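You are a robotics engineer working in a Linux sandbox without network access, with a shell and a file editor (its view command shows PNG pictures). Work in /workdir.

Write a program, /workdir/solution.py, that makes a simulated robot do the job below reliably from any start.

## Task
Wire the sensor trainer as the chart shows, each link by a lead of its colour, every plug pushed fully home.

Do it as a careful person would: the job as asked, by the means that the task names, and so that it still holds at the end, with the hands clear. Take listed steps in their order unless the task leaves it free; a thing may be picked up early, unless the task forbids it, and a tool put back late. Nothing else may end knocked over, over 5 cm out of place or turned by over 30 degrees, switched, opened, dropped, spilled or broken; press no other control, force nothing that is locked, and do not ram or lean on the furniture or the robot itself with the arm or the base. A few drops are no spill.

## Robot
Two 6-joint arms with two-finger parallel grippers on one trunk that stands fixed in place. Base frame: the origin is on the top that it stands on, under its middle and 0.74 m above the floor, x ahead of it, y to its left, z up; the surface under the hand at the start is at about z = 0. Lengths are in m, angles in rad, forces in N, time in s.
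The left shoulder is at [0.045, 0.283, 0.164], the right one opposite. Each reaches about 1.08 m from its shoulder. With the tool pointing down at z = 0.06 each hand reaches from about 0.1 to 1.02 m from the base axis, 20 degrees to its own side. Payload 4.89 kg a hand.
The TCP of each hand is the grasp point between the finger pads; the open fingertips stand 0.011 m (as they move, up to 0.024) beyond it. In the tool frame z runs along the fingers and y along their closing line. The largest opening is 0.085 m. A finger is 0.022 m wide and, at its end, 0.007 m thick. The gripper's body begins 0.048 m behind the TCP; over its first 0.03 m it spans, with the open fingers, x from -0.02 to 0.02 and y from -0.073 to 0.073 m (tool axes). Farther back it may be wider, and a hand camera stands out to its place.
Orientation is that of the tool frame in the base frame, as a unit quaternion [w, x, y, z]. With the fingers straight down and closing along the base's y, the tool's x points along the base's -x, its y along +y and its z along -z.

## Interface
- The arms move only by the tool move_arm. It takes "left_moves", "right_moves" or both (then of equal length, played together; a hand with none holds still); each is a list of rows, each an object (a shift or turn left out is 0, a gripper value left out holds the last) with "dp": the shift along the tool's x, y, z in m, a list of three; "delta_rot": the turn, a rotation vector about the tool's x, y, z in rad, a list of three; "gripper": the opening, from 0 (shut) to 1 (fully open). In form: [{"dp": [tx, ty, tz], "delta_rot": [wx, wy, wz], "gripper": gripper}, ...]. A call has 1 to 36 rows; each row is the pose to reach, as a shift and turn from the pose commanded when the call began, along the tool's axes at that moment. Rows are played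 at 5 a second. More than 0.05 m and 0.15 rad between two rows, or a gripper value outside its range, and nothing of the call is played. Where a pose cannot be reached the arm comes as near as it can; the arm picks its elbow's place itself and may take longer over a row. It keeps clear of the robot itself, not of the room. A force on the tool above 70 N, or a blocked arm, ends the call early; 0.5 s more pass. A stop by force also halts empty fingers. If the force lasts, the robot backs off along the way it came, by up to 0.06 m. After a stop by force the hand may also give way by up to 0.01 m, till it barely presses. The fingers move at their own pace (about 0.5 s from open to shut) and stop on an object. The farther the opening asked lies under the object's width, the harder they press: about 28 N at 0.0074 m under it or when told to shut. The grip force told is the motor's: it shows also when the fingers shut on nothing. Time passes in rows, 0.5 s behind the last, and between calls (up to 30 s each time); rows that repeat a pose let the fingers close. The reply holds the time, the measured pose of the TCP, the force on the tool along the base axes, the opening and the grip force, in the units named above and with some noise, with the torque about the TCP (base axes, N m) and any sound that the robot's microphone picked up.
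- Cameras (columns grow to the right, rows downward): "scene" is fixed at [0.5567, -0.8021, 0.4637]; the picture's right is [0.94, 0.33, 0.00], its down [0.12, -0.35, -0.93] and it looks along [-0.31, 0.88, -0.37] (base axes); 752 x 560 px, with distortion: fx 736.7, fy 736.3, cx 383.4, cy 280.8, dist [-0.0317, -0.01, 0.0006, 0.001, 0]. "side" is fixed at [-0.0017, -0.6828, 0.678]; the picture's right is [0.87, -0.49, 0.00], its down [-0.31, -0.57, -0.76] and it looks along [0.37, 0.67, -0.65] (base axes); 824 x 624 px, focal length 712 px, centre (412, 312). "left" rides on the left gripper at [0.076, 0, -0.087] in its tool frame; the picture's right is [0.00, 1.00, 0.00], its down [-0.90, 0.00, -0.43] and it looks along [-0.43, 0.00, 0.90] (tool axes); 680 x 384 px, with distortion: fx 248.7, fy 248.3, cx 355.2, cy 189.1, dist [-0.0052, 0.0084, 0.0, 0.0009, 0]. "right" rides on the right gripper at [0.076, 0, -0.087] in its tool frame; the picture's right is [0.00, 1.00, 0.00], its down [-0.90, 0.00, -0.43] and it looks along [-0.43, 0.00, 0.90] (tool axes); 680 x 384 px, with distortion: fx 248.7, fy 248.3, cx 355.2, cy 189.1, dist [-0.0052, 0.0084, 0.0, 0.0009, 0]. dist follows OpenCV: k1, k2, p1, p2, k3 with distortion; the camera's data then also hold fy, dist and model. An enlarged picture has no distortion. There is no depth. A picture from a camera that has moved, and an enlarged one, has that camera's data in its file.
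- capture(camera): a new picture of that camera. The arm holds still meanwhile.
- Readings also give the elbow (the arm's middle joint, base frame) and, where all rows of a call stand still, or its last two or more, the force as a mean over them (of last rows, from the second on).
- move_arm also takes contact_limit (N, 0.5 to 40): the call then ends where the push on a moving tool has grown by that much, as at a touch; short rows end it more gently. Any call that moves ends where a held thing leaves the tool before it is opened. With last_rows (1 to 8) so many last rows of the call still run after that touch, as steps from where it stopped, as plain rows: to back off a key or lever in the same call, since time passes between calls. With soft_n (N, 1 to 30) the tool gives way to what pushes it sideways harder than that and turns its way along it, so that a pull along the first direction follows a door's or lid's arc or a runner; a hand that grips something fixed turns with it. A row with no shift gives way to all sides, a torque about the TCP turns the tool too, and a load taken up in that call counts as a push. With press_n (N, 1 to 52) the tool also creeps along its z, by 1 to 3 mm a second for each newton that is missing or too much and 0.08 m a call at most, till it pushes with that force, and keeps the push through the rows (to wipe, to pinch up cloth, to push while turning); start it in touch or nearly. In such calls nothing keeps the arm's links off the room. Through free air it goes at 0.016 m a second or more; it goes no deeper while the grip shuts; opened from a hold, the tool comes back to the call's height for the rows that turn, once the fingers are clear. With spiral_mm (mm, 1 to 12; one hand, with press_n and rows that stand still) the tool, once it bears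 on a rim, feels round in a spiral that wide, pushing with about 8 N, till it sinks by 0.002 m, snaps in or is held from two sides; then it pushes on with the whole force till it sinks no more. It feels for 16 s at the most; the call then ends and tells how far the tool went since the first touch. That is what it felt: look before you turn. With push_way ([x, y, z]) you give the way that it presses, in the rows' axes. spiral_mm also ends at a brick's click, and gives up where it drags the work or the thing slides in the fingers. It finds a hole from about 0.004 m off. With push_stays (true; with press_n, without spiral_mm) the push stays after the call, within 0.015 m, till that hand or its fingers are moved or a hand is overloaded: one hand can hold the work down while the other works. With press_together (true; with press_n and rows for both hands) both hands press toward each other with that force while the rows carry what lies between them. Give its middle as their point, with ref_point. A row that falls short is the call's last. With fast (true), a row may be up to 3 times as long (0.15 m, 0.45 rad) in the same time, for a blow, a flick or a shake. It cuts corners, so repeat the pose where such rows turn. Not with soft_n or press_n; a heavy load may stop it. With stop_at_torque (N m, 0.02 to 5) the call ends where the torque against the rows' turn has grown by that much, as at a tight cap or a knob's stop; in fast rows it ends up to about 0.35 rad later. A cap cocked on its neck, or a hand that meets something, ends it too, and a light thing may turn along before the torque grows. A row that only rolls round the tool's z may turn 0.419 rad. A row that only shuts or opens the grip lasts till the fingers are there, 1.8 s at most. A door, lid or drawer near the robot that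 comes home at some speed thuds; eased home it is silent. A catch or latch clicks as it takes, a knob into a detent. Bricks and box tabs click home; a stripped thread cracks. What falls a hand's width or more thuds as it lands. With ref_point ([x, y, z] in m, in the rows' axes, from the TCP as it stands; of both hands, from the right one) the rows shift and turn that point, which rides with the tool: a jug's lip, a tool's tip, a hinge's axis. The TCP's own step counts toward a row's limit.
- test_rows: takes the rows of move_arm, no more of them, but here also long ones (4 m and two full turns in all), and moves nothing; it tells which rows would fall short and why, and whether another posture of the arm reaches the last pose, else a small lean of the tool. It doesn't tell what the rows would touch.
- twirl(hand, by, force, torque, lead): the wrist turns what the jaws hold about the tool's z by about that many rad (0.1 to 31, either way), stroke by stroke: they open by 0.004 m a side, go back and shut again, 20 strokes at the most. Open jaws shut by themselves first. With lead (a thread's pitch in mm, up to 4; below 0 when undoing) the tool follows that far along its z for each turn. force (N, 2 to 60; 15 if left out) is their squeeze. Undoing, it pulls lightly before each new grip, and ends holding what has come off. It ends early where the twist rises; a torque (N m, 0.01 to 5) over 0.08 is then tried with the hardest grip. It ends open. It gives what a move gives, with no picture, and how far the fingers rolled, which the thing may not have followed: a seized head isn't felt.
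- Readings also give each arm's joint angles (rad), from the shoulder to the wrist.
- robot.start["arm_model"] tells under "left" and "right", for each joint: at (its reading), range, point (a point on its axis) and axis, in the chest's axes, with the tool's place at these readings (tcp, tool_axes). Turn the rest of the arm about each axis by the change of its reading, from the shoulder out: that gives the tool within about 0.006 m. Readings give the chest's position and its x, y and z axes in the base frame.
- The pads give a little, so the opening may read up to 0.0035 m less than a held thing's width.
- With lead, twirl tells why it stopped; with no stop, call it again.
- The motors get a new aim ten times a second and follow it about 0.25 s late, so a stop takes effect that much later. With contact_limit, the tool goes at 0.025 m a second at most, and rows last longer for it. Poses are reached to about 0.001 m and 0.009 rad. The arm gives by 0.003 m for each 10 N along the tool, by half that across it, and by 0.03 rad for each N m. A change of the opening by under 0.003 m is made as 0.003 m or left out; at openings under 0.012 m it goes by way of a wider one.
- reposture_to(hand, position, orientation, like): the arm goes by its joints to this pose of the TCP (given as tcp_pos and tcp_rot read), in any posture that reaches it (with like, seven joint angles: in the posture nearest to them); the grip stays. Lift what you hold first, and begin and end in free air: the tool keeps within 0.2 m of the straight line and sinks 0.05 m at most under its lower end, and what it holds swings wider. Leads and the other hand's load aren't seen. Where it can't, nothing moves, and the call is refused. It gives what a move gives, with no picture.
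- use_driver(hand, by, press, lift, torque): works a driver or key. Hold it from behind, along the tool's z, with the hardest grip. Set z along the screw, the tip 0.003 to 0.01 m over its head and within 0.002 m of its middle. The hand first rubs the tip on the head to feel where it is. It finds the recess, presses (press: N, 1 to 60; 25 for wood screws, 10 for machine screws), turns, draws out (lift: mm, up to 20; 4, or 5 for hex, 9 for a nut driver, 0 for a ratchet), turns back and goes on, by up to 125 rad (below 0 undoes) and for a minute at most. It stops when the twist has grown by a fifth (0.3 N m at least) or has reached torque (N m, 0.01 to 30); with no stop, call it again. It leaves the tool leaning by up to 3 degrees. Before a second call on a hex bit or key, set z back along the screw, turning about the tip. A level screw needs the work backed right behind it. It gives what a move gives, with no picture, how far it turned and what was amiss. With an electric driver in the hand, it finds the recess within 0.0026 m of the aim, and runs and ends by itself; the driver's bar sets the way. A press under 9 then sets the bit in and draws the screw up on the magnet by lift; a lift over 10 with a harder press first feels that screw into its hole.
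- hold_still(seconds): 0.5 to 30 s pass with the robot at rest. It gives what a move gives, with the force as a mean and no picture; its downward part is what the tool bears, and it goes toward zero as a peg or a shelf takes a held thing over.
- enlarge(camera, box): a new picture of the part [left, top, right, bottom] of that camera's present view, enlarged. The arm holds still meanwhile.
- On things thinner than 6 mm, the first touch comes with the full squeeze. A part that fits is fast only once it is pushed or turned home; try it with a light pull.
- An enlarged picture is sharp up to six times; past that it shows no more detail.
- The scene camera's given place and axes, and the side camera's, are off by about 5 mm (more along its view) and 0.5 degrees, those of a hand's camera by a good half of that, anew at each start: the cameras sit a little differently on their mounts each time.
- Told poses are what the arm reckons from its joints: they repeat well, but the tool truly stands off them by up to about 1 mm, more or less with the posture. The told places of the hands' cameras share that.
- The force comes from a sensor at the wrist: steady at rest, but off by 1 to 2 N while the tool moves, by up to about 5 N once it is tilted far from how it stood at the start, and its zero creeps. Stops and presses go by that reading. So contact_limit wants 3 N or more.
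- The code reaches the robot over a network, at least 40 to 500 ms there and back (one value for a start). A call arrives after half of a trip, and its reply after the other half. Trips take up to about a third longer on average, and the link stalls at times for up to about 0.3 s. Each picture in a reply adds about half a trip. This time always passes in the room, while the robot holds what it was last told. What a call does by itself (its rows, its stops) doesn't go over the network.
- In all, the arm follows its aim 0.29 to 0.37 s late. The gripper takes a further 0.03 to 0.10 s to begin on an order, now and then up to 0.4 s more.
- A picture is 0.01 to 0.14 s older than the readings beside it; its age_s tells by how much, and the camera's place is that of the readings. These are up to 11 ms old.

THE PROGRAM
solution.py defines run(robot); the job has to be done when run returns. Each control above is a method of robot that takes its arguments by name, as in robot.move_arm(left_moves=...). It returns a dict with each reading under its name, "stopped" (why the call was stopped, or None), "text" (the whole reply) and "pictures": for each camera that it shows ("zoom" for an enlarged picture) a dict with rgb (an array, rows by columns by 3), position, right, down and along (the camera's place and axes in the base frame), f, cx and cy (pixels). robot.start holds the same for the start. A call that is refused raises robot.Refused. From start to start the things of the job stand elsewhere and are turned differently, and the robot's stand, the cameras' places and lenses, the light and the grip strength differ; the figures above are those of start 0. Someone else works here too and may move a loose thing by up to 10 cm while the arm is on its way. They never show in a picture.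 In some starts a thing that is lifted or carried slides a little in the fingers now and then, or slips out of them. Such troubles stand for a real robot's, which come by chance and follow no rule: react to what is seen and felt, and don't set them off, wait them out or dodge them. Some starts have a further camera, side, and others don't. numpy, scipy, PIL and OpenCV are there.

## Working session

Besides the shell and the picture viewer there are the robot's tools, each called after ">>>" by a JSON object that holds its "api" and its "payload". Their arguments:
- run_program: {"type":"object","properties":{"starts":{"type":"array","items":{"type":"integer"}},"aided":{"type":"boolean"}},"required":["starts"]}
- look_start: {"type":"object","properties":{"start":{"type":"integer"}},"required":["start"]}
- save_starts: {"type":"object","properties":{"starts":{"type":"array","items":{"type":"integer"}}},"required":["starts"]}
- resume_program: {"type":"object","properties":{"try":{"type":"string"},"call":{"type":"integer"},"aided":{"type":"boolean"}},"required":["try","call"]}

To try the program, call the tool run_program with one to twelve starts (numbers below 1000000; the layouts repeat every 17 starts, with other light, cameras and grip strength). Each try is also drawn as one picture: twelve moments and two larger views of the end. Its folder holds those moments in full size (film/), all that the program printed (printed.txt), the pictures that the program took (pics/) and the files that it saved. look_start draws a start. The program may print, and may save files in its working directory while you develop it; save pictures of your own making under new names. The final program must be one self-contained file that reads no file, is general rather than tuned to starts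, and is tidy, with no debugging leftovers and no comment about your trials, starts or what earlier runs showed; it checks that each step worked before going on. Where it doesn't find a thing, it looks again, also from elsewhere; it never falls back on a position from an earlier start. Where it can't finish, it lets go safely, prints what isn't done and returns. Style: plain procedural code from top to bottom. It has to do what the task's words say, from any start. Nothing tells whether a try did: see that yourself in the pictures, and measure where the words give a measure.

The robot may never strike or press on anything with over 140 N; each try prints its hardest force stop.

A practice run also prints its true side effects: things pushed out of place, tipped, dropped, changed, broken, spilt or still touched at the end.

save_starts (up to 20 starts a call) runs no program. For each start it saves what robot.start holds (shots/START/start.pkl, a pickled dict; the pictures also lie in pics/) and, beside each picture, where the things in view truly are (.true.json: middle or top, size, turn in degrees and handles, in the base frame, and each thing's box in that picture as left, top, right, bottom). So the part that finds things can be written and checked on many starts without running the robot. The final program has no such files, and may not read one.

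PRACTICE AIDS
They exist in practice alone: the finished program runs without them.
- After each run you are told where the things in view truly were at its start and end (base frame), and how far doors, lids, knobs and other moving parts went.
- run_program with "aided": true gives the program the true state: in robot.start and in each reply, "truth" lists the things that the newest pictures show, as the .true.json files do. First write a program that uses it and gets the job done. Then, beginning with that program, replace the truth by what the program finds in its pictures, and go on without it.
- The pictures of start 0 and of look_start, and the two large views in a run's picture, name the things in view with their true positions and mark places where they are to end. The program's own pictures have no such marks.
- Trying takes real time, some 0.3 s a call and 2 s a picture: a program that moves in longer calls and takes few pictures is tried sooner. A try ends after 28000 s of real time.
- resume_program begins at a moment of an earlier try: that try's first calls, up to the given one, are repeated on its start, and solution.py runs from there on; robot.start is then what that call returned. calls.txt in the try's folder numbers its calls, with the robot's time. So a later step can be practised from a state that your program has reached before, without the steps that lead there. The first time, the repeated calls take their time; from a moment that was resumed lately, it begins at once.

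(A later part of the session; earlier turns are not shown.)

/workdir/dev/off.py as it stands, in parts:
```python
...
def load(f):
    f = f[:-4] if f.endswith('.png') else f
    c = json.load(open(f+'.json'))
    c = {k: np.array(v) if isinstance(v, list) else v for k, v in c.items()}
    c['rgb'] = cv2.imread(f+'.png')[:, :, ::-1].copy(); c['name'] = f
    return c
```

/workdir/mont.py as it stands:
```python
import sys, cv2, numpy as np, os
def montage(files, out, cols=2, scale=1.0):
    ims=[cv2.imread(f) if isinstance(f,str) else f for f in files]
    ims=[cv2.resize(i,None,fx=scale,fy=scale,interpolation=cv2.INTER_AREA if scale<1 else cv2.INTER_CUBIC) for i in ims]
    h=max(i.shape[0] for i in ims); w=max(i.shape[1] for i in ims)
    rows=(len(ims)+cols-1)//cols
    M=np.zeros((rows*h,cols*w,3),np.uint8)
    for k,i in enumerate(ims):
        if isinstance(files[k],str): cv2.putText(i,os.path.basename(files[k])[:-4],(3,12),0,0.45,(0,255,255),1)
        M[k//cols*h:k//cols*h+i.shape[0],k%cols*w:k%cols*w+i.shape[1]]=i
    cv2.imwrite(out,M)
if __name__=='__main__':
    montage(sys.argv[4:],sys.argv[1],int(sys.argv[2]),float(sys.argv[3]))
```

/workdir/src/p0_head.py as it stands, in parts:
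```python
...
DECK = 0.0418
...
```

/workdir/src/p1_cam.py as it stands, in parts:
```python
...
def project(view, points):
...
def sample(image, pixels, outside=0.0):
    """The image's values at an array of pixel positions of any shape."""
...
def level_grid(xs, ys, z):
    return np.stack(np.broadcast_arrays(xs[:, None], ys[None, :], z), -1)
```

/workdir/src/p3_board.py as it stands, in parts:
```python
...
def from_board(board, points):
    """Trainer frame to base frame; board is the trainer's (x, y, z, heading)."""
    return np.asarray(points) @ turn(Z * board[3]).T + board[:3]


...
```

>>> {"api": "run_program", "payload": {"starts": [0,1,5], "aided": true}}

```text
start 0: the program ran to its end; ended at 82 s after 47 calls; force stops 0; side effects: none; picture: runs/008_start0/film.png
truly, at the start (base frame, m): yellow lead middle [0.374, 0.217, 0.004]; yellow plug middle [0.307, 0.248, 0.008], turned -78.0 degrees; yellow plug middle [0.318, 0.197, 0.008], turned -78.0 degrees; yellow lead middle [0.343, 0.099, 0.003]; yellow plug middle [0.264, 0.13, 0.008], turned -102.0 degrees; yellow plug middle [0.253, 0.079, 0.008], turned -102.0 degrees; yellow lead middle [0.332, 0.0, 0.003]; yellow plug middle [0.236, 0.03, 0.008], turned -80.0 degrees; yellow plug middle [0.245, -0.021, 0.008], turned -81.0 degrees; blue lead middle [0.29, -0.139, 0.006]; blue plug middle [0.208, -0.084, 0.007], turned -109.0 degrees; blue plug middle [0.191, -0.134, 0.008], turned -104.0 degrees; blue lead middle [0.269, -0.2, 0.004]; blue plug middle [0.17, -0.206, 0.007], turned -72.0 degrees; blue plug middle [0.188, -0.254, 0.008], turned -73.0 degrees; red lead middle [0.203, -0.193, 0.003]
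truly, at the end (base frame, m): yellow lead middle [0.374, 0.217, 0.004]; yellow plug middle [0.307, 0.248, 0.008], turned -78.0 degrees; yellow plug middle [0.318, 0.197, 0.008], turned -78.0 degrees; yellow lead middle [0.343, 0.099, 0.003]; yellow plug middle [0.264, 0.13, 0.008], turned -102.0 degrees; yellow plug middle [0.253, 0.079, 0.008], turned -102.0 degrees; yellow lead middle [0.332, 0.0, 0.003]; yellow plug middle [0.236, 0.03, 0.008], turned -80.0 degrees; yellow plug middle [0.245, -0.021, 0.008], turned -81.0 degrees; blue lead middle [0.29, -0.139, 0.006]; blue plug middle [0.208, -0.084, 0.007], turned -109.0 degrees; blue plug middle [0.191, -0.134, 0.008], turned -104.0 degrees; blue lead middle [0.269, -0.2, 0.004]; blue plug middle [0.17, -0.206, 0.007], turned -72.0 degrees; blue plug middle [0.188, -0.254, 0.008], turned -73.0 degrees; red lead middle [0.203, -0.193, 0.003]
right [ 1.8 -1.6 -3.9  4.1 -1.  -0.8] [ 4.286e+02 -5.430e+01  4.000e-01  2.800e+00]
left [-0.8  0.1  1.8  2.7  2.6  1.9] [427.  -55.    0.5   2.4]
real 74.79132795333862 Thu Dec 24 01:38:46 2026

start 1: the program ran to its end; ended at 74 s after 47 calls; force stops 0; side effects: none; picture: runs/008_start1/film.png
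truly, at the start (base frame, m): yellow lead middle [0.307, 0.356, 0.003]; yellow plug middle [0.209, 0.353, 0.008], turned -73.0 degrees; yellow plug middle [0.224, 0.304, 0.008], turned -73.0 degrees; yellow lead middle [0.167, 0.052, 0.003]; yellow plug middle [0.084, 0.105, 0.008], turned -107.0 degrees; yellow plug middle [0.069, 0.055, 0.008], turned -107.0 degrees; yellow lead middle [0.244, 0.071, 0.004]; yellow plug middle [0.155, 0.114, 0.008], turned -100.0 degrees; yellow plug middle [0.146, 0.063, 0.007], turned -100.0 degrees; blue lead middle [0.341, -0.048, 0.032]; blue plug middle [0.279, 0.009, 0.008], turned -115.0 degrees; blue plug middle [0.257, -0.038, 0.008], turned -115.0 degrees; blue lead middle [0.255, -0.089, 0.003]; blue plug middle [0.159, -0.057, 0.008], turned -87.0 degrees; blue plug middle [0.162, -0.109, 0.008], turned -87.0 degrees; red lead middle [0.328, -0.216, 0.003]
truly, at the end (base frame, m): yellow lead middle [0.307, 0.356, 0.003]; yellow plug middle [0.209, 0.353, 0.008], turned -73.0 degrees; yellow plug middle [0.224, 0.304, 0.008], turned -73.0 degrees; yellow lead middle [0.167, 0.052, 0.003]; yellow plug middle [0.084, 0.105, 0.008], turned -107.0 degrees; yellow plug middle [0.069, 0.055, 0.008], turned -107.0 degrees; yellow lead middle [0.244, 0.071, 0.004]; yellow plug middle [0.155, 0.114, 0.008], turned -100.0 degrees; yellow plug middle [0.146, 0.063, 0.007], turned -100.0 degrees; blue lead middle [0.341, -0.048, 0.032]; blue plug middle [0.279, 0.009, 0.008], turned -115.0 degrees; blue plug middle [0.257, -0.038, 0.008], turned -115.0 degrees; blue lead middle [0.255, -0.089, 0.003]; blue plug middle [0.159, -0.057, 0.008], turned -87.0 degrees; blue plug middle [0.162, -0.109, 0.008], turned -87.0 degrees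; red lead middle [0.328, -0.216, 0.003]
right [ 0.6 -0.8  1.3  2.3 -0.2  2.4] [ 3.784e+02  4.530e+01  1.000e-01 -1.800e+00]
left [-1.4 -0.1  3.5 -0.9  1.7  1.9] [ 3.764e+02  4.360e+01  2.000e-01 -1.600e+00]
real 71.6043028831482 Thu Dec 24 01:38:43 2026

start 5: the program ran to its end; ended at 69 s after 47 calls; force stops 0; side effects: none; picture: runs/008_start5/film.png
truly, at the start (base frame, m): yellow lead middle [0.207, 0.105, 0.003]; yellow plug middle [0.131, 0.167, 0.008], turned -114.0 degrees; yellow plug middle [0.11, 0.119, 0.008], turned -114.0 degrees; yellow lead middle [0.236, 0.043, 0.004]; yellow plug middle [0.139, 0.067, 0.008], turned -90.0 degrees; yellow plug middle [0.144, 0.015, 0.008], turned -90.0 degrees; yellow lead middle [0.355, 0.054, 0.004]; yellow plug middle [0.297, 0.086, 0.008], turned -116.0 degrees; yellow plug middle [0.273, 0.042, 0.007], turned -117.0 degrees; blue lead middle [0.364, -0.073, 0.004]; blue plug middle [0.302, -0.035, 0.008], turned -92.0 degrees; blue plug middle [0.3, -0.087, 0.008], turned -92.0 degrees; blue lead middle [0.339, -0.165, 0.004]; blue plug middle [0.246, -0.146, 0.008], turned -75.0 degrees; blue plug middle [0.26, -0.195, 0.008], turned -75.0 degrees; red lead middle [0.273, -0.191, 0.003]
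truly, at the end (base frame, m): yellow lead middle [0.207, 0.105, 0.003]; yellow plug middle [0.131, 0.167, 0.008], turned -114.0 degrees; yellow plug middle [0.11, 0.119, 0.008], turned -114.0 degrees; yellow lead middle [0.236, 0.043, 0.004]; yellow plug middle [0.139, 0.067, 0.008], turned -90.0 degrees; yellow plug middle [0.144, 0.015, 0.008], turned -90.0 degrees; yellow lead middle [0.355, 0.054, 0.004]; yellow plug middle [0.297, 0.086, 0.008], turned -116.0 degrees; yellow plug middle [0.273, 0.042, 0.007], turned -117.0 degrees; blue lead middle [0.364, -0.073, 0.004]; blue plug middle [0.302, -0.035, 0.008], turned -92.0 degrees; blue plug middle [0.3, -0.087, 0.008], turned -92.0 degrees; blue lead middle [0.339, -0.165, 0.004]; blue plug middle [0.246, -0.146, 0.008], turned -75.0 degrees; blue plug middle [0.26, -0.195, 0.008], turned -75.0 degrees; red lead middle [0.273, -0.191, 0.003]
right [-0.4 -0.4  5.5 -1.7  1.3  2.2] [ 4.272e+02 -5.000e+00 -1.000e-01 -3.200e+00]
left [-1.1 -1.1  3.5  3.   6.9  5.1] [430.2  -4.9   0.8  -2. ]
real 69.02839255332947 Thu Dec 24 01:38:41 2026
```

>>> {"api": "run_program", "payload": {"starts": [2,4,6,7,9,10,11,13,15], "aided": true}}

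```text
start 2: the program ran to its end; ended at 73 s after 47 calls; force stops 0; side effects: none; picture: runs/009_start2/film.png
truly, at the start (base frame, m): yellow lead middle [0.377, 0.37, 0.003]; yellow plug middle [0.279, 0.374, 0.008], turned -77.0 degrees; yellow plug middle [0.291, 0.324, 0.008], turned -77.0 degrees; yellow lead middle [0.233, 0.103, 0.003]; yellow plug middle [0.157, 0.119, 0.008], turned -116.0 degrees; yellow plug middle [0.134, 0.073, 0.008], turned -116.0 degrees; yellow lead middle [0.352, 0.057, 0.003]; yellow plug middle [0.265, 0.077, 0.008], turned -65.0 degrees; yellow plug middle [0.286, 0.03, 0.008], turned -65.0 degrees; blue lead middle [0.336, -0.067, 0.003]; blue plug middle [0.256, -0.044, 0.008], turned -106.0 degrees; blue plug middle [0.242, -0.093, 0.008], turned -106.0 degrees; blue lead middle [0.377, -0.145, 0.031]; blue plug middle [0.29, -0.158, 0.008], turned -70.0 degrees; blue plug middle [0.307, -0.207, 0.008], turned -70.0 degrees; red lead middle [0.312, -0.237, 0.003]
truly, at the end (base frame, m): yellow lead middle [0.377, 0.37, 0.003]; yellow plug middle [0.279, 0.374, 0.008], turned -77.0 degrees; yellow plug middle [0.291, 0.324, 0.008], turned -77.0 degrees; yellow lead middle [0.233, 0.103, 0.003]; yellow plug middle [0.157, 0.119, 0.008], turned -116.0 degrees; yellow plug middle [0.134, 0.073, 0.008], turned -116.0 degrees; yellow lead middle [0.352, 0.057, 0.003]; yellow plug middle [0.265, 0.077, 0.008], turned -65.0 degrees; yellow plug middle [0.286, 0.03, 0.008], turned -65.0 degrees; blue lead middle [0.336, -0.067, 0.003]; blue plug middle [0.256, -0.044, 0.008], turned -106.0 degrees; blue plug middle [0.242, -0.093, 0.008], turned -106.0 degrees; blue lead middle [0.377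, -0.145, 0.031]; blue plug middle [0.29, -0.158, 0.008], turned -70.0 degrees; blue plug middle [0.307, -0.207, 0.008], turned -70.0 degrees; red lead middle [0.312, -0.237, 0.003]
right [-0.2  3.   7.5  1.4 -2.2  4.7] [ 4.283e+02 -4.600e+00  1.000e-01 -2.000e+00]
left [-0.7 -0.2 -3.1  0.3  2.2  1.7] [ 4.273e+02 -6.200e+00  4.000e-01 -2.700e+00]
real 71.97566938400269 Thu Dec 24 01:41:22 2026

start 4: the program ran to its end; ended at 94 s after 47 calls; force stops 0; side effects: none; picture: runs/009_start4/film.png
truly, at the start (base frame, m): yellow lead middle [0.247, 0.275, 0.003]; yellow plug middle [0.163, 0.324, 0.008], turned -105.0 degrees; yellow plug middle [0.15, 0.275, 0.008], turned -105.0 degrees; yellow lead middle [0.238, 0.15, 0.003]; yellow plug middle [0.14, 0.149, 0.008], turned -74.0 degrees; yellow plug middle [0.155, 0.099, 0.008], turned -74.0 degrees; yellow lead middle [0.368, 0.095, 0.006]; yellow plug middle [0.315, 0.121, 0.008], turned -96.0 degrees; yellow plug middle [0.309, 0.069, 0.008], turned -96.0 degrees; blue lead middle [0.261, -0.041, 0.003]; blue plug middle [0.19, -0.002, 0.008], turned -128.0 degrees; blue plug middle [0.158, -0.043, 0.008], turned -128.0 degrees; blue lead middle [0.362, -0.111, 0.003]; blue plug middle [0.307, -0.074, 0.008], turned -107.0 degrees; blue plug middle [0.292, -0.123, 0.008], turned -107.0 degrees; red lead middle [0.404, -0.277, 0.003]
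truly, at the end (base frame, m): yellow lead middle [0.247, 0.275, 0.003]; yellow plug middle [0.163, 0.324, 0.008], turned -105.0 degrees; yellow plug middle [0.15, 0.275, 0.008], turned -105.0 degrees; yellow lead middle [0.238, 0.15, 0.003]; yellow plug middle [0.14, 0.149, 0.008], turned -74.0 degrees; yellow plug middle [0.155, 0.099, 0.008], turned -74.0 degrees; yellow lead middle [0.368, 0.095, 0.006]; yellow plug middle [0.315, 0.121, 0.008], turned -96.0 degrees; yellow plug middle [0.309, 0.069, 0.008], turned -96.0 degrees; blue lead middle [0.261, -0.041, 0.003]; blue plug middle [0.19, -0.002, 0.008], turned -128.0 degrees; blue plug middle [0.158, -0.043, 0.008], turned -128.0 degrees; blue lead middle [0.362, -0.111, 0.003]; blue plug middle [0.307, -0.074, 0.008], turned -107.0 degrees; blue plug middle [0.292, -0.123, 0.008], turned -107.0 degrees; red lead middle [0.404, -0.277, 0.003]
right [ 0.4 -0.3  1.2  0.2  0.3 -3.3] [4.271e+02 4.480e+01 4.000e-01 3.000e-01]
left [ 0.9  1.4 -5.1 -1.8  2.4  2.2] [429.3  46.3   1.1  -1.1]
real 92.71872234344482 Thu Dec 24 01:40:56 2026

start 6: the program ran to its end; ended at 68 s after 47 calls; force stops 0; side effects: none; picture: runs/009_start6/film.png
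truly, at the start (base frame, m): yellow lead middle [0.32, 0.282, 0.003]; yellow plug middle [0.222, 0.279, 0.008], turned -73.0 degrees; yellow plug middle [0.237, 0.23, 0.008], turned -73.0 degrees; yellow lead middle [0.39, 0.163, 0.042]; yellow plug middle [0.327, 0.165, 0.007], turned -89.0 degrees; yellow plug middle [0.322, 0.103, 0.007], turned -84.0 degrees; yellow lead middle [0.309, 0.075, 0.003]; yellow plug middle [0.211, 0.069, 0.008], turned -71.0 degrees; yellow plug middle [0.228, 0.02, 0.008], turned -71.0 degrees; blue lead middle [0.371, -0.058, 0.003]; blue plug middle [0.317, -0.057, 0.008], turned -60.0 degrees; blue plug middle [0.343, -0.101, 0.008], turned -60.0 degrees; blue lead middle [0.241, -0.122, 0.003]; blue plug middle [0.148, -0.091, 0.008], turned -93.0 degrees; blue plug middle [0.145, -0.143, 0.008], turned -93.0 degrees; red lead middle [0.308, -0.272, 0.003]
truly, at the end (base frame, m): yellow lead middle [0.32, 0.282, 0.003]; yellow plug middle [0.222, 0.279, 0.008], turned -73.0 degrees; yellow plug middle [0.237, 0.23, 0.008], turned -73.0 degrees; yellow lead middle [0.39, 0.163, 0.042]; yellow plug middle [0.327, 0.165, 0.007], turned -89.0 degrees; yellow plug middle [0.322, 0.103, 0.007], turned -84.0 degrees; yellow lead middle [0.309, 0.075, 0.003]; yellow plug middle [0.211, 0.069, 0.008], turned -71.0 degrees; yellow plug middle [0.228, 0.02, 0.008], turned -71.0 degrees; blue lead middle [0.371, -0.058, 0.003]; blue plug middle [0.317, -0.057, 0.008], turned -60.0 degrees; blue plug middle [0.343, -0.101, 0.008], turned -60.0 degrees; blue lead middle [0.241, -0.122, 0.003]; blue plug middle [0.148, -0.091, 0.008], turned -93.0 degrees; blue plug middle [0.145, -0.143, 0.008], turned -93.0 degrees; red lead middle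 [0.308, -0.272, 0.003]
right [ 3.1 -3.3  4.7 -0.2  0.7 -6.1] [ 4.284e+02 -6.000e+00  7.000e-01 -4.000e-01]
left [ 1.9  0.2 -1.1  0.3 -0.8  0.8] [427.1  -4.1   0.8  -1.3]
real 75.59309792518616 Thu Dec 24 01:41:02 2026

start 7: the program ran to its end; ended at 83 s after 47 calls; force stops 0; side effects: none; picture: runs/009_start7/film.png
truly, at the start (base frame, m): yellow lead middle [0.336, 0.345, 0.003]; yellow plug middle [0.244, 0.313, 0.008], turned -55.0 degrees; yellow plug middle [0.273, 0.27, 0.008], turned -55.0 degrees; yellow lead middle [0.336, 0.159, 0.003]; yellow plug middle [0.259, 0.204, 0.008], turned -113.0 degrees; yellow plug middle [0.239, 0.157, 0.008], turned -113.0 degrees; yellow lead middle [0.366, 0.056, 0.004]; yellow plug middle [0.297, 0.076, 0.008], turned -68.0 degrees; yellow plug middle [0.316, 0.028, 0.008], turned -68.0 degrees; blue lead middle [0.331, -0.018, 0.007]; blue plug middle [0.233, -0.037, 0.008], turned -60.0 degrees; blue plug middle [0.259, -0.081, 0.008], turned -60.0 degrees; blue lead middle [0.268, -0.098, 0.003]; blue plug middle [0.169, -0.098, 0.008], turned -75.0 degrees; blue plug middle [0.183, -0.148, 0.008], turned -75.0 degrees; red lead middle [0.385, -0.268, 0.003]
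truly, at the end (base frame, m): yellow lead middle [0.336, 0.345, 0.003]; yellow plug middle [0.244, 0.313, 0.008], turned -55.0 degrees; yellow plug middle [0.273, 0.27, 0.008], turned -55.0 degrees; yellow lead middle [0.336, 0.159, 0.003]; yellow plug middle [0.259, 0.204, 0.008], turned -113.0 degrees; yellow plug middle [0.239, 0.157, 0.008], turned -113.0 degrees; yellow lead middle [0.366, 0.056, 0.004]; yellow plug middle [0.297, 0.076, 0.008], turned -68.0 degrees; yellow plug middle [0.316, 0.028, 0.008], turned -68.0 degrees; blue lead middle [0.331, -0.018, 0.007]; blue plug middle [0.233, -0.037, 0.008], turned -60.0 degrees; blue plug middle [0.259, -0.081, 0.008], turned -60.0 degrees; blue lead middle [0.268, -0.098, 0.003]; blue plug middle [0.169, -0.098, 0.008], turned -75.0 degrees; blue plug middle [0.183, -0.148, 0.008], turned -75.0 degrees; red lead middle [0.385, -0.268, 0.003]
right [-0.7  3.   0.8  0.6 -0.6  0.1] [ 4.281e+02 -6.200e+00  4.000e-01  1.100e+00]
left [0.9 0.8 1.6 3.1 6.4 1.3] [426.1  -4.5   0.7  -0.7]
real 87.47022795677185 Thu Dec 24 01:40:52 2026

start 9: the program ran to its end; ended at 76 s after 47 calls; force stops 0; side effects: none; picture: runs/009_start9/film.png
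truly, at the start (base frame, m): yellow lead middle [0.322, 0.255, 0.003]; yellow plug middle [0.246, 0.317, 0.008], turned -114.0 degrees; yellow plug middle [0.225, 0.269, 0.008], turned -114.0 degrees; yellow lead middle [0.384, 0.184, 0.037]; yellow plug middle [0.31, 0.234, 0.008], turned -103.0 degrees; yellow plug middle [0.299, 0.184, 0.008], turned -103.0 degrees; yellow lead middle [0.325, 0.118, 0.003]; yellow plug middle [0.227, 0.121, 0.008], turned -76.0 degrees; yellow plug middle [0.239, 0.071, 0.008], turned -76.0 degrees; blue lead middle [0.333, -0.009, 0.008]; blue plug middle [0.235, 0.005, 0.008], turned -81.0 degrees; blue plug middle [0.243, -0.047, 0.008], turned -81.0 degrees; blue lead middle [0.266, -0.062, 0.003]; blue plug middle [0.167, -0.068, 0.008], turned -71.0 degrees; blue plug middle [0.184, -0.117, 0.008], turned -71.0 degrees; red lead middle [0.381, -0.31, 0.003]
truly, at the end (base frame, m): yellow lead middle [0.322, 0.255, 0.003]; yellow plug middle [0.246, 0.317, 0.008], turned -114.0 degrees; yellow plug middle [0.225, 0.269, 0.008], turned -114.0 degrees; yellow lead middle [0.384, 0.184, 0.037]; yellow plug middle [0.31, 0.234, 0.008], turned -103.0 degrees; yellow plug middle [0.299, 0.184, 0.008], turned -103.0 degrees; yellow lead middle [0.325, 0.118, 0.003]; yellow plug middle [0.227, 0.121, 0.008], turned -76.0 degrees; yellow plug middle [0.239, 0.071, 0.008], turned -76.0 degrees; blue lead middle [0.333, -0.009, 0.008]; blue plug middle [0.235, 0.005, 0.008], turned -81.0 degrees; blue plug middle [0.243, -0.047, 0.008], turned -81.0 degrees; blue lead middle [0.266, -0.062, 0.003]; blue plug middle [0.167, -0.068, 0.008], turned -71.0 degrees; blue plug middle [0.184, -0.117, 0.008], turned -71.0 degrees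; red lead middle [0.381, -0.31, 0.003]
right [ 1.6  1.5 -5.3  3.3 -2.  -6.9] [ 4.28e+02  4.53e+01  2.00e-01 -1.00e-01]
left [-1.8  2.1 -4.8  2.8 -1.1 -1.1] [4.285e+02 4.500e+01 4.000e-01 6.000e-01]
real 79.05374479293823 Thu Dec 24 01:41:06 2026

start 10: the program ran to its end; ended at 84 s after 47 calls; force stops 0; side effects: none; picture: runs/009_start10/film.png
truly, at the start (base frame, m): yellow lead middle [0.251, 0.254, 0.003]; yellow plug middle [0.154, 0.268, 0.008], turned -83.0 degrees; yellow plug middle [0.16, 0.217, 0.008], turned -83.0 degrees; yellow lead middle [0.337, 0.173, 0.018]; yellow plug middle [0.254, 0.19, 0.007], turned -85.0 degrees; yellow plug middle [0.258, 0.141, 0.007], turned -85.0 degrees; yellow lead middle [0.306, 0.069, 0.003]; yellow plug middle [0.209, 0.059, 0.008], turned -68.0 degrees; yellow plug middle [0.228, 0.011, 0.008], turned -68.0 degrees; blue lead middle [0.279, -0.041, 0.003]; blue plug middle [0.181, -0.038, 0.008], turned -76.0 degrees; blue plug middle [0.193, -0.088, 0.008], turned -76.0 degrees; blue lead middle [0.321, -0.228, 0.003]; blue plug middle [0.253, -0.157, 0.008], turned -121.0 degrees; blue plug middle [0.226, -0.202, 0.008], turned -121.0 degrees; red lead middle [0.241, -0.225, 0.01]
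truly, at the end (base frame, m): yellow lead middle [0.251, 0.254, 0.003]; yellow plug middle [0.154, 0.268, 0.008], turned -83.0 degrees; yellow plug middle [0.16, 0.217, 0.008], turned -83.0 degrees; yellow lead middle [0.337, 0.173, 0.018]; yellow plug middle [0.254, 0.19, 0.007], turned -85.0 degrees; yellow plug middle [0.258, 0.141, 0.007], turned -85.0 degrees; yellow lead middle [0.306, 0.069, 0.003]; yellow plug middle [0.209, 0.059, 0.008], turned -68.0 degrees; yellow plug middle [0.228, 0.011, 0.008], turned -68.0 degrees; blue lead middle [0.279, -0.041, 0.003]; blue plug middle [0.181, -0.038, 0.008], turned -76.0 degrees; blue plug middle [0.193, -0.088, 0.008], turned -76.0 degrees; blue lead middle [0.321, -0.228, 0.003]; blue plug middle [0.253, -0.157, 0.008], turned -121.0 degrees; blue plug middle [0.226, -0.202, 0.008], turned -121.0 degrees; red lead middle [0.241, -0.225, 0.01]
right [-0.5  2.1 -2.3 -0.   1.4 -5.7] [428.6  -5.    0.5   4.1]
left [-1.1 -0.5 -5.8  3.4  4.5 -3.3] [427.4  -4.6   0.8   2.6]
real 86.98726439476013 Thu Dec 24 01:40:49 2026

start 11: the program ran to its end; ended at 82 s after 47 calls; force stops 0; side effects: none; picture: runs/009_start11/film.png
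truly, at the start (base frame, m): yellow lead middle [0.413, 0.304, 0.003]; yellow plug middle [0.32, 0.335, 0.008], turned -92.0 degrees; yellow plug middle [0.318, 0.283, 0.008], turned -93.0 degrees; yellow lead middle [0.313, 0.129, 0.004]; yellow plug middle [0.215, 0.158, 0.008], turned -95.0 degrees; yellow plug middle [0.222, 0.108, 0.008], turned -91.0 degrees; yellow lead middle [0.287, 0.058, 0.003]; yellow plug middle [0.19, 0.051, 0.008], turned -69.0 degrees; yellow plug middle [0.206, 0.001, 0.008], turned -72.0 degrees; blue lead middle [0.343, -0.111, 0.004]; blue plug middle [0.255, -0.089, 0.008], turned -88.0 degrees; blue plug middle [0.257, -0.14, 0.008], turned -88.0 degrees; blue lead middle [0.259, -0.083, 0.003]; blue plug middle [0.161, -0.091, 0.008], turned -70.0 degrees; blue plug middle [0.179, -0.139, 0.008], turned -70.0 degrees; red lead middle [0.439, -0.395, 0.003]
truly, at the end (base frame, m): yellow lead middle [0.413, 0.304, 0.003]; yellow plug middle [0.32, 0.335, 0.008], turned -92.0 degrees; yellow plug middle [0.318, 0.283, 0.008], turned -93.0 degrees; yellow lead middle [0.313, 0.129, 0.004]; yellow plug middle [0.215, 0.158, 0.008], turned -95.0 degrees; yellow plug middle [0.222, 0.108, 0.008], turned -91.0 degrees; yellow lead middle [0.287, 0.058, 0.003]; yellow plug middle [0.19, 0.051, 0.008], turned -69.0 degrees; yellow plug middle [0.206, 0.001, 0.008], turned -72.0 degrees; blue lead middle [0.343, -0.111, 0.004]; blue plug middle [0.255, -0.089, 0.008], turned -88.0 degrees; blue plug middle [0.257, -0.14, 0.008], turned -88.0 degrees; blue lead middle [0.259, -0.083, 0.003]; blue plug middle [0.161, -0.091, 0.008], turned -70.0 degrees; blue plug middle [0.179, -0.139, 0.008], turned -70.0 degrees; red lead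 middle [0.439, -0.395, 0.003]
right [-1.6 -1.2 -4.9  5.8 -4.4 -2.5] [ 4.278e+02 -5.570e+01  3.000e-01 -1.700e+00]
left [-0.8 -1.  -8.3  0.1 -2.6  4.4] [427.6 -53.5   0.9  -3.7]
real 87.26547288894653 Thu Dec 24 01:40:53 2026

start 13: the program ran to its end; ended at 80 s after 47 calls; force stops 0; side effects: none; picture: runs/009_start13/film.png
truly, at the start (base frame, m): yellow lead middle [0.314, 0.272, 0.003]; yellow plug middle [0.221, 0.3, 0.008], turned -91.0 degrees; yellow plug middle [0.219, 0.248, 0.008], turned -91.0 degrees; yellow lead middle [0.309, 0.136, 0.003]; yellow plug middle [0.239, 0.197, 0.008], turned -125.0 degrees; yellow plug middle [0.209, 0.155, 0.008], turned -125.0 degrees; yellow lead middle [0.345, 0.083, 0.005]; yellow plug middle [0.272, 0.151, 0.008], turned -94.0 degrees; yellow plug middle [0.269, 0.1, 0.008], turned -94.0 degrees; blue lead middle [0.353, -0.083, 0.003]; blue plug middle [0.287, -0.108, 0.008], turned -87.0 degrees; blue plug middle [0.291, -0.16, 0.008], turned -86.0 degrees; blue lead middle [0.211, -0.113, 0.003]; blue plug middle [0.147, -0.038, 0.008], turned -124.0 degrees; blue plug middle [0.118, -0.081, 0.008], turned -124.0 degrees; red lead middle [0.203, -0.222, 0.003]
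truly, at the end (base frame, m): yellow lead middle [0.314, 0.272, 0.003]; yellow plug middle [0.221, 0.3, 0.008], turned -91.0 degrees; yellow plug middle [0.219, 0.248, 0.008], turned -91.0 degrees; yellow lead middle [0.309, 0.136, 0.003]; yellow plug middle [0.239, 0.197, 0.008], turned -125.0 degrees; yellow plug middle [0.209, 0.155, 0.008], turned -125.0 degrees; yellow lead middle [0.345, 0.083, 0.005]; yellow plug middle [0.272, 0.151, 0.008], turned -94.0 degrees; yellow plug middle [0.269, 0.1, 0.008], turned -94.0 degrees; blue lead middle [0.353, -0.083, 0.003]; blue plug middle [0.287, -0.108, 0.008], turned -87.0 degrees; blue plug middle [0.291, -0.16, 0.008], turned -86.0 degrees; blue lead middle [0.211, -0.113, 0.003]; blue plug middle [0.147, -0.038, 0.008], turned -124.0 degrees; blue plug middle [0.118, -0.081, 0.008], turned -124.0 degrees; red lead middle [0.203, -0.222, 0.003]
right [ 1.6 -0.6 -0.7 -0.8 -1.8  0.2] [ 4.268e+02 -5.200e+00  2.000e-01 -5.000e-01]
left [-1.1 -0.6 -2.9 -5.3  5.6 -0.3] [ 4.287e+02 -4.400e+00  4.000e-01 -2.000e+00]
real 80.30433678627014 Thu Dec 24 01:41:06 2026

start 15: the program ran to its end; ended at 77 s after 47 calls; force stops 0; side effects: none; picture: runs/009_start15/film.png
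truly, at the start (base frame, m): yellow lead middle [0.323, 0.315, 0.003]; yellow plug middle [0.266, 0.364, 0.008], turned -109.0 degrees; yellow plug middle [0.249, 0.315, 0.008], turned -109.0 degrees; yellow lead middle [0.18, 0.146, 0.003]; yellow plug middle [0.088, 0.147, 0.008], turned -87.0 degrees; yellow plug middle [0.091, 0.096, 0.008], turned -87.0 degrees; yellow lead middle [0.327, 0.107, 0.032]; yellow plug middle [0.244, 0.129, 0.008], turned -81.0 degrees; yellow plug middle [0.248, 0.092, 0.007], turned -88.0 degrees; blue lead middle [0.339, 0.003, 0.04]; blue plug middle [0.258, 0.019, 0.008], turned -69.0 degrees; blue plug middle [0.277, -0.029, 0.008], turned -69.0 degrees; blue lead middle [0.228, 0.024, 0.003]; blue plug middle [0.13, 0.017, 0.008], turned -71.0 degrees; blue plug middle [0.148, -0.032, 0.008], turned -70.0 degrees; red lead middle [0.35, -0.304, 0.003]
truly, at the end (base frame, m): yellow lead middle [0.323, 0.315, 0.003]; yellow plug middle [0.266, 0.364, 0.008], turned -109.0 degrees; yellow plug middle [0.249, 0.315, 0.008], turned -109.0 degrees; yellow lead middle [0.18, 0.146, 0.003]; yellow plug middle [0.088, 0.147, 0.008], turned -87.0 degrees; yellow plug middle [0.091, 0.096, 0.008], turned -87.0 degrees; yellow lead middle [0.327, 0.107, 0.032]; yellow plug middle [0.244, 0.129, 0.008], turned -81.0 degrees; yellow plug middle [0.248, 0.092, 0.007], turned -88.0 degrees; blue lead middle [0.339, 0.003, 0.04]; blue plug middle [0.258, 0.019, 0.008], turned -69.0 degrees; blue plug middle [0.277, -0.029, 0.008], turned -69.0 degrees; blue lead middle [0.228, 0.024, 0.003]; blue plug middle [0.13, 0.017, 0.008], turned -71.0 degrees; blue plug middle [0.148, -0.032, 0.008], turned -70.0 degrees; red lead middle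 [0.35, -0.304, 0.003]
right [-2.4  1.8  0.6 -2.8  2.7 -4.3] [3.785e+02 4.610e+01 3.000e-01 3.000e-01]
left [ 1.9 -0.8 -1.3 -3.8 -5.4 -1.2] [ 3.774e+02  4.340e+01  1.000e-01 -9.000e-01]
real 79.61726760864258 Thu Dec 24 01:41:09 2026
```

```bash
cd /workdir; ls runs/008_start1; python3 -c "
import pickle,glob,mont
ims=[]
for s,h in ((1,'left'),(5,'right'),(6,'left')):
    o=pickle.load(open(glob.glob(f'runs/00[89]_start{s}/**/survey.pkl',recursive=True)[0],'rb'))
    ims+=[v['rgb'][:,:,::-1].copy() for v in o[h]]
mont.montage(ims[:8],'tmp/m.png',2)
"
```

```text
calls.txt
film
film.png
pics
printed.txt
solution.py
survey.pkl
```

View /workdir/tmp/m.png

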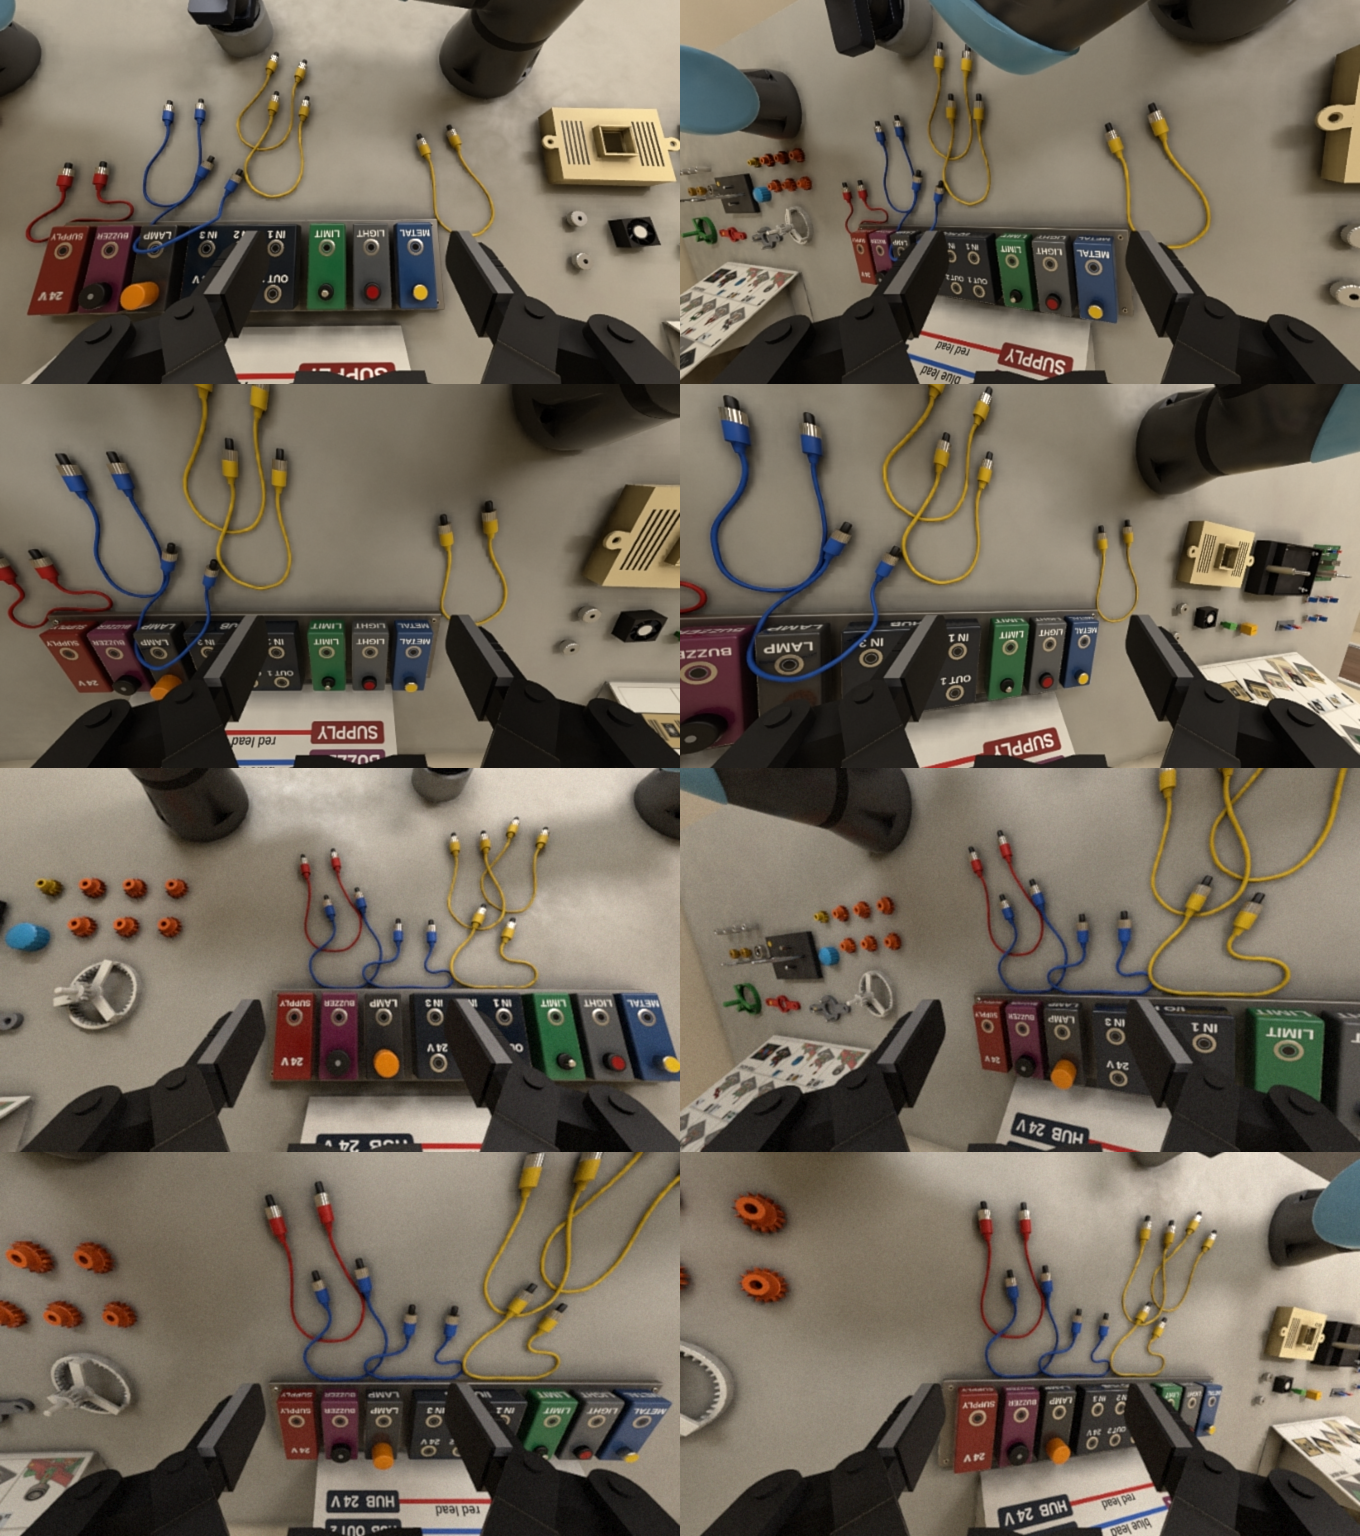

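```bash
cd /workdir/dev; cat > lib.py <<'EOF'
import glob, pickle, sys, time, os
sys.path.insert(0,'/workdir')
from mont import montage
for _f in sorted(glob.glob('/workdir/src/p*.py')):
    exec(compile(open(_f).read(), _f, 'exec'))
def surveys():
    for f in sorted(glob.glob('/workdir/runs/00[89]_start*/survey.pkl'), key=lambda f:int(f.split('start')[1].split('/')[0])):
        yield int(f.split('start')[1].split('/')[0]), pickle.load(open(f,'rb'))
EOF
cat > t.py <<'EOF'
from lib import *
allim=[]
for s,o in surveys():
  for h in ('left','right'):
    b=o['job']['board'][h]; v=o[h][0]
    allim+= [x['rgb'].max(2) for x in o[h]]
    g=from_board(b,level_grid(np.arange(-0.3,-0.06,0.01),np.arange(-0.3,0.3,0.01),0.))
    tab=np.median(sample(v['rgb'],project(v,g)).reshape(-1,3),0)
    tab2=np.median(sample(o[h][2]['rgb'],project(o[h][2],g)).reshape(-1,3),0)
    im=cv2.GaussianBlur(v['rgb'].astype(np.float32),(0,0),1)/tab.astype(np.float32)
    hsv=cv2.cvtColor(im,cv2.COLOR_RGB2HSV)
    def at(P): 
        u=project(v,np.array(P)).round().astype(int); 
        if not(0<=u[0]<680 and 0<=u[1]<384): return np.zeros(3)
        return hsv[u[1],u[0]]
    out=[]
    for c in ('yellow','blue'):
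        vals=[at(np.array(t['centre'])+0.007*np.array([np.cos(np.radians(t['yaw']+90)),np.sin(np.radians(t['yaw']+90)),0])) for t in v['truth'] if t['name']==c+' plug']
        out.append((c[0],np.median(vals,0)))
    for n,P in (('sup',(0.03,-0.228,DECK)),('buz',(0.025,-0.17,DECK)),('lamp',(0.055,-0.112,0.065)),('met',(0.025,0.228,DECK)),('hub',(0.02,0.02,DECK))): out.append((n,at(from_board(b,P))))
    print(s,h[0],tab,tab2[1],' '.join(f'{n}:{x[0]:.0f},{x[1]:.2f},{x[2]:.2f}' for n,x in out))
m=np.percentile(np.array(allim),85,axis=0).astype(np.uint8)
cv2.imwrite('../tmp/m.png',m)
EOF
python3 t.py
```

```text
0 l [137. 124. 109.] 107.0 y:49,0.71,1.33 b:223,0.66,1.29 sup:8,0.74,0.65 buz:336,0.56,0.53 lamp:33,0.94,1.14 met:219,0.66,0.81 hub:18,0.10,0.26
0 r [106.  99.  89.] 94.0 y:47,0.88,0.98 b:223,0.71,1.04 sup:3,0.82,0.75 buz:325,0.70,0.59 lamp:34,0.95,1.48 met:219,0.63,0.86 hub:227,0.14,0.40
1 l [147. 138. 120.] 113.0 y:46,0.77,1.02 b:223,0.71,0.96 sup:8,0.75,0.64 buz:338,0.56,0.56 lamp:33,0.95,1.30 met:218,0.66,0.78 hub:31,0.16,0.20
1 r [130. 122. 106.] 128.0 y:47,0.74,1.09 b:223,0.70,1.20 sup:4,0.82,0.63 buz:329,0.71,0.53 lamp:34,0.95,1.35 met:219,0.64,0.79 hub:229,0.11,0.56
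2 l [119. 113.  96.] 102.0 y:47,0.76,1.27 b:223,0.71,0.99 sup:7,0.78,0.62 buz:339,0.59,0.47 lamp:33,0.96,1.15 met:218,0.68,0.79 hub:37,0.16,0.19
2 r [116. 102.  86.] 99.0 y:47,0.82,1.05 b:224,0.74,0.93 sup:4,0.87,0.64 buz:331,0.78,0.48 lamp:34,0.93,1.35 met:218,0.66,0.80 hub:229,0.13,1.01
4 l [138. 128. 114.] 117.0 y:47,0.74,1.16 b:222,0.72,0.96 sup:9,0.75,0.71 buz:337,0.54,0.60 lamp:33,0.85,1.24 met:217,0.66,0.70 hub:34,0.20,0.21
4 r [126. 137. 130.] 125.0 y:47,0.78,1.10 b:223,0.68,0.97 sup:4,0.78,0.67 buz:327,0.68,0.52 lamp:34,0.94,1.34 met:217,0.63,0.75 hub:221,0.12,0.65
5 l [147. 138. 125.] 125.0 y:47,0.71,1.21 b:223,0.66,1.12 sup:8,0.74,0.65 buz:336,0.53,0.53 lamp:33,0.94,1.16 met:218,0.65,0.76 hub:40,0.13,0.19
5 r [150. 139. 123.] 114.0 y:47,0.66,1.22 b:222,0.72,1.03 sup:4,0.82,0.68 buz:326,0.69,0.56 lamp:34,0.93,1.38 met:220,0.61,0.84 hub:223,0.12,0.99
6 l [133. 124. 106.] 111.0 y:48,0.78,1.27 b:224,0.68,1.09 sup:8,0.78,0.63 buz:341,0.58,0.51 lamp:33,0.95,1.18 met:219,0.68,0.70 hub:36,0.23,0.19
6 r [90. 87. 75.] 96.0 y:48,0.86,1.21 b:224,0.71,1.17 sup:4,0.87,0.71 buz:330,0.75,0.55 lamp:33,0.96,1.47 met:220,0.68,0.75 hub:249,0.07,0.29
7 l [140. 131. 114.] 114.0 y:47,0.78,1.25 b:224,0.72,0.86 sup:8,0.76,0.66 buz:338,0.56,0.56 lamp:33,0.94,1.24 met:219,0.67,0.71 hub:41,0.19,0.18
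7 r [129. 122. 107.] 112.0 y:47,0.83,1.24 b:223,0.70,1.01 sup:5,0.84,0.66 buz:330,0.72,0.51 lamp:33,0.95,1.35 met:219,0.66,0.73 hub:232,0.10,0.94
9 l [131. 118.  96.] 114.0 y:49,0.72,1.45 b:224,0.65,1.09 sup:8,0.79,0.62 buz:339,0.57,0.55 lamp:34,0.96,1.25 met:218,0.65,0.86 hub:31,0.20,0.23
9 r [135. 122.  97.] 114.0 y:48,0.77,1.20 b:223,0.69,1.09 sup:5,0.84,0.72 buz:331,0.70,0.58 lamp:35,0.96,1.43 met:219,0.63,0.75 hub:307,0.03,0.36
10 l [109. 100.  83.] 88.5 y:48,0.76,1.31 b:224,0.75,1.14 sup:8,0.80,0.61 buz:339,0.60,0.49 lamp:32,0.97,1.14 met:219,0.71,0.81 hub:29,0.19,0.17
10 r [111. 100.  82.] 103.0 y:48,0.83,1.16 b:224,0.74,1.00 sup:4,0.84,0.71 buz:329,0.74,0.54 lamp:34,0.97,1.46 met:220,0.66,0.92 hub:226,0.14,1.06
11 l [115. 108.  90.] 105.0 y:48,0.74,1.28 b:223,0.71,1.01 sup:7,0.79,0.76 buz:336,0.57,0.59 lamp:33,0.95,1.33 met:220,0.68,0.64 hub:56,0.22,0.17
11 r [116. 107.  88.] 91.0 y:49,0.80,1.31 b:223,0.72,1.13 sup:4,0.84,0.72 buz:331,0.73,0.52 lamp:33,0.95,1.33 met:219,0.71,0.62 hub:225,0.10,0.61
13 l [170. 150. 120.] 131.0 y:50,0.70,1.37 b:224,0.68,1.13 sup:9,0.74,0.65 buz:341,0.52,0.55 lamp:34,0.95,1.19 met:219,0.62,0.86 hub:48,0.15,0.25
13 r [145. 129. 101.] 135.0 y:48,0.79,1.14 b:224,0.69,0.96 sup:5,0.83,0.73 buz:328,0.68,0.59 lamp:35,0.95,1.47 met:220,0.60,0.94 hub:231,0.09,0.45
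15 l [119. 111.  92.] 105.0 y:48,0.74,1.28 b:224,0.67,1.15 sup:9,0.79,0.67 buz:338,0.57,0.58 lamp:34,0.96,1.38 met:218,0.70,0.69 hub:48,0.19,0.19
15 r [122. 113.  92.] 113.0 y:47,0.82,1.14 b:224,0.75,1.01 sup:4,0.81,0.65 buz:330,0.72,0.53 lamp:34,0.96,1.40 met:219,0.64,0.75 hub:229,0.13,1.07
```

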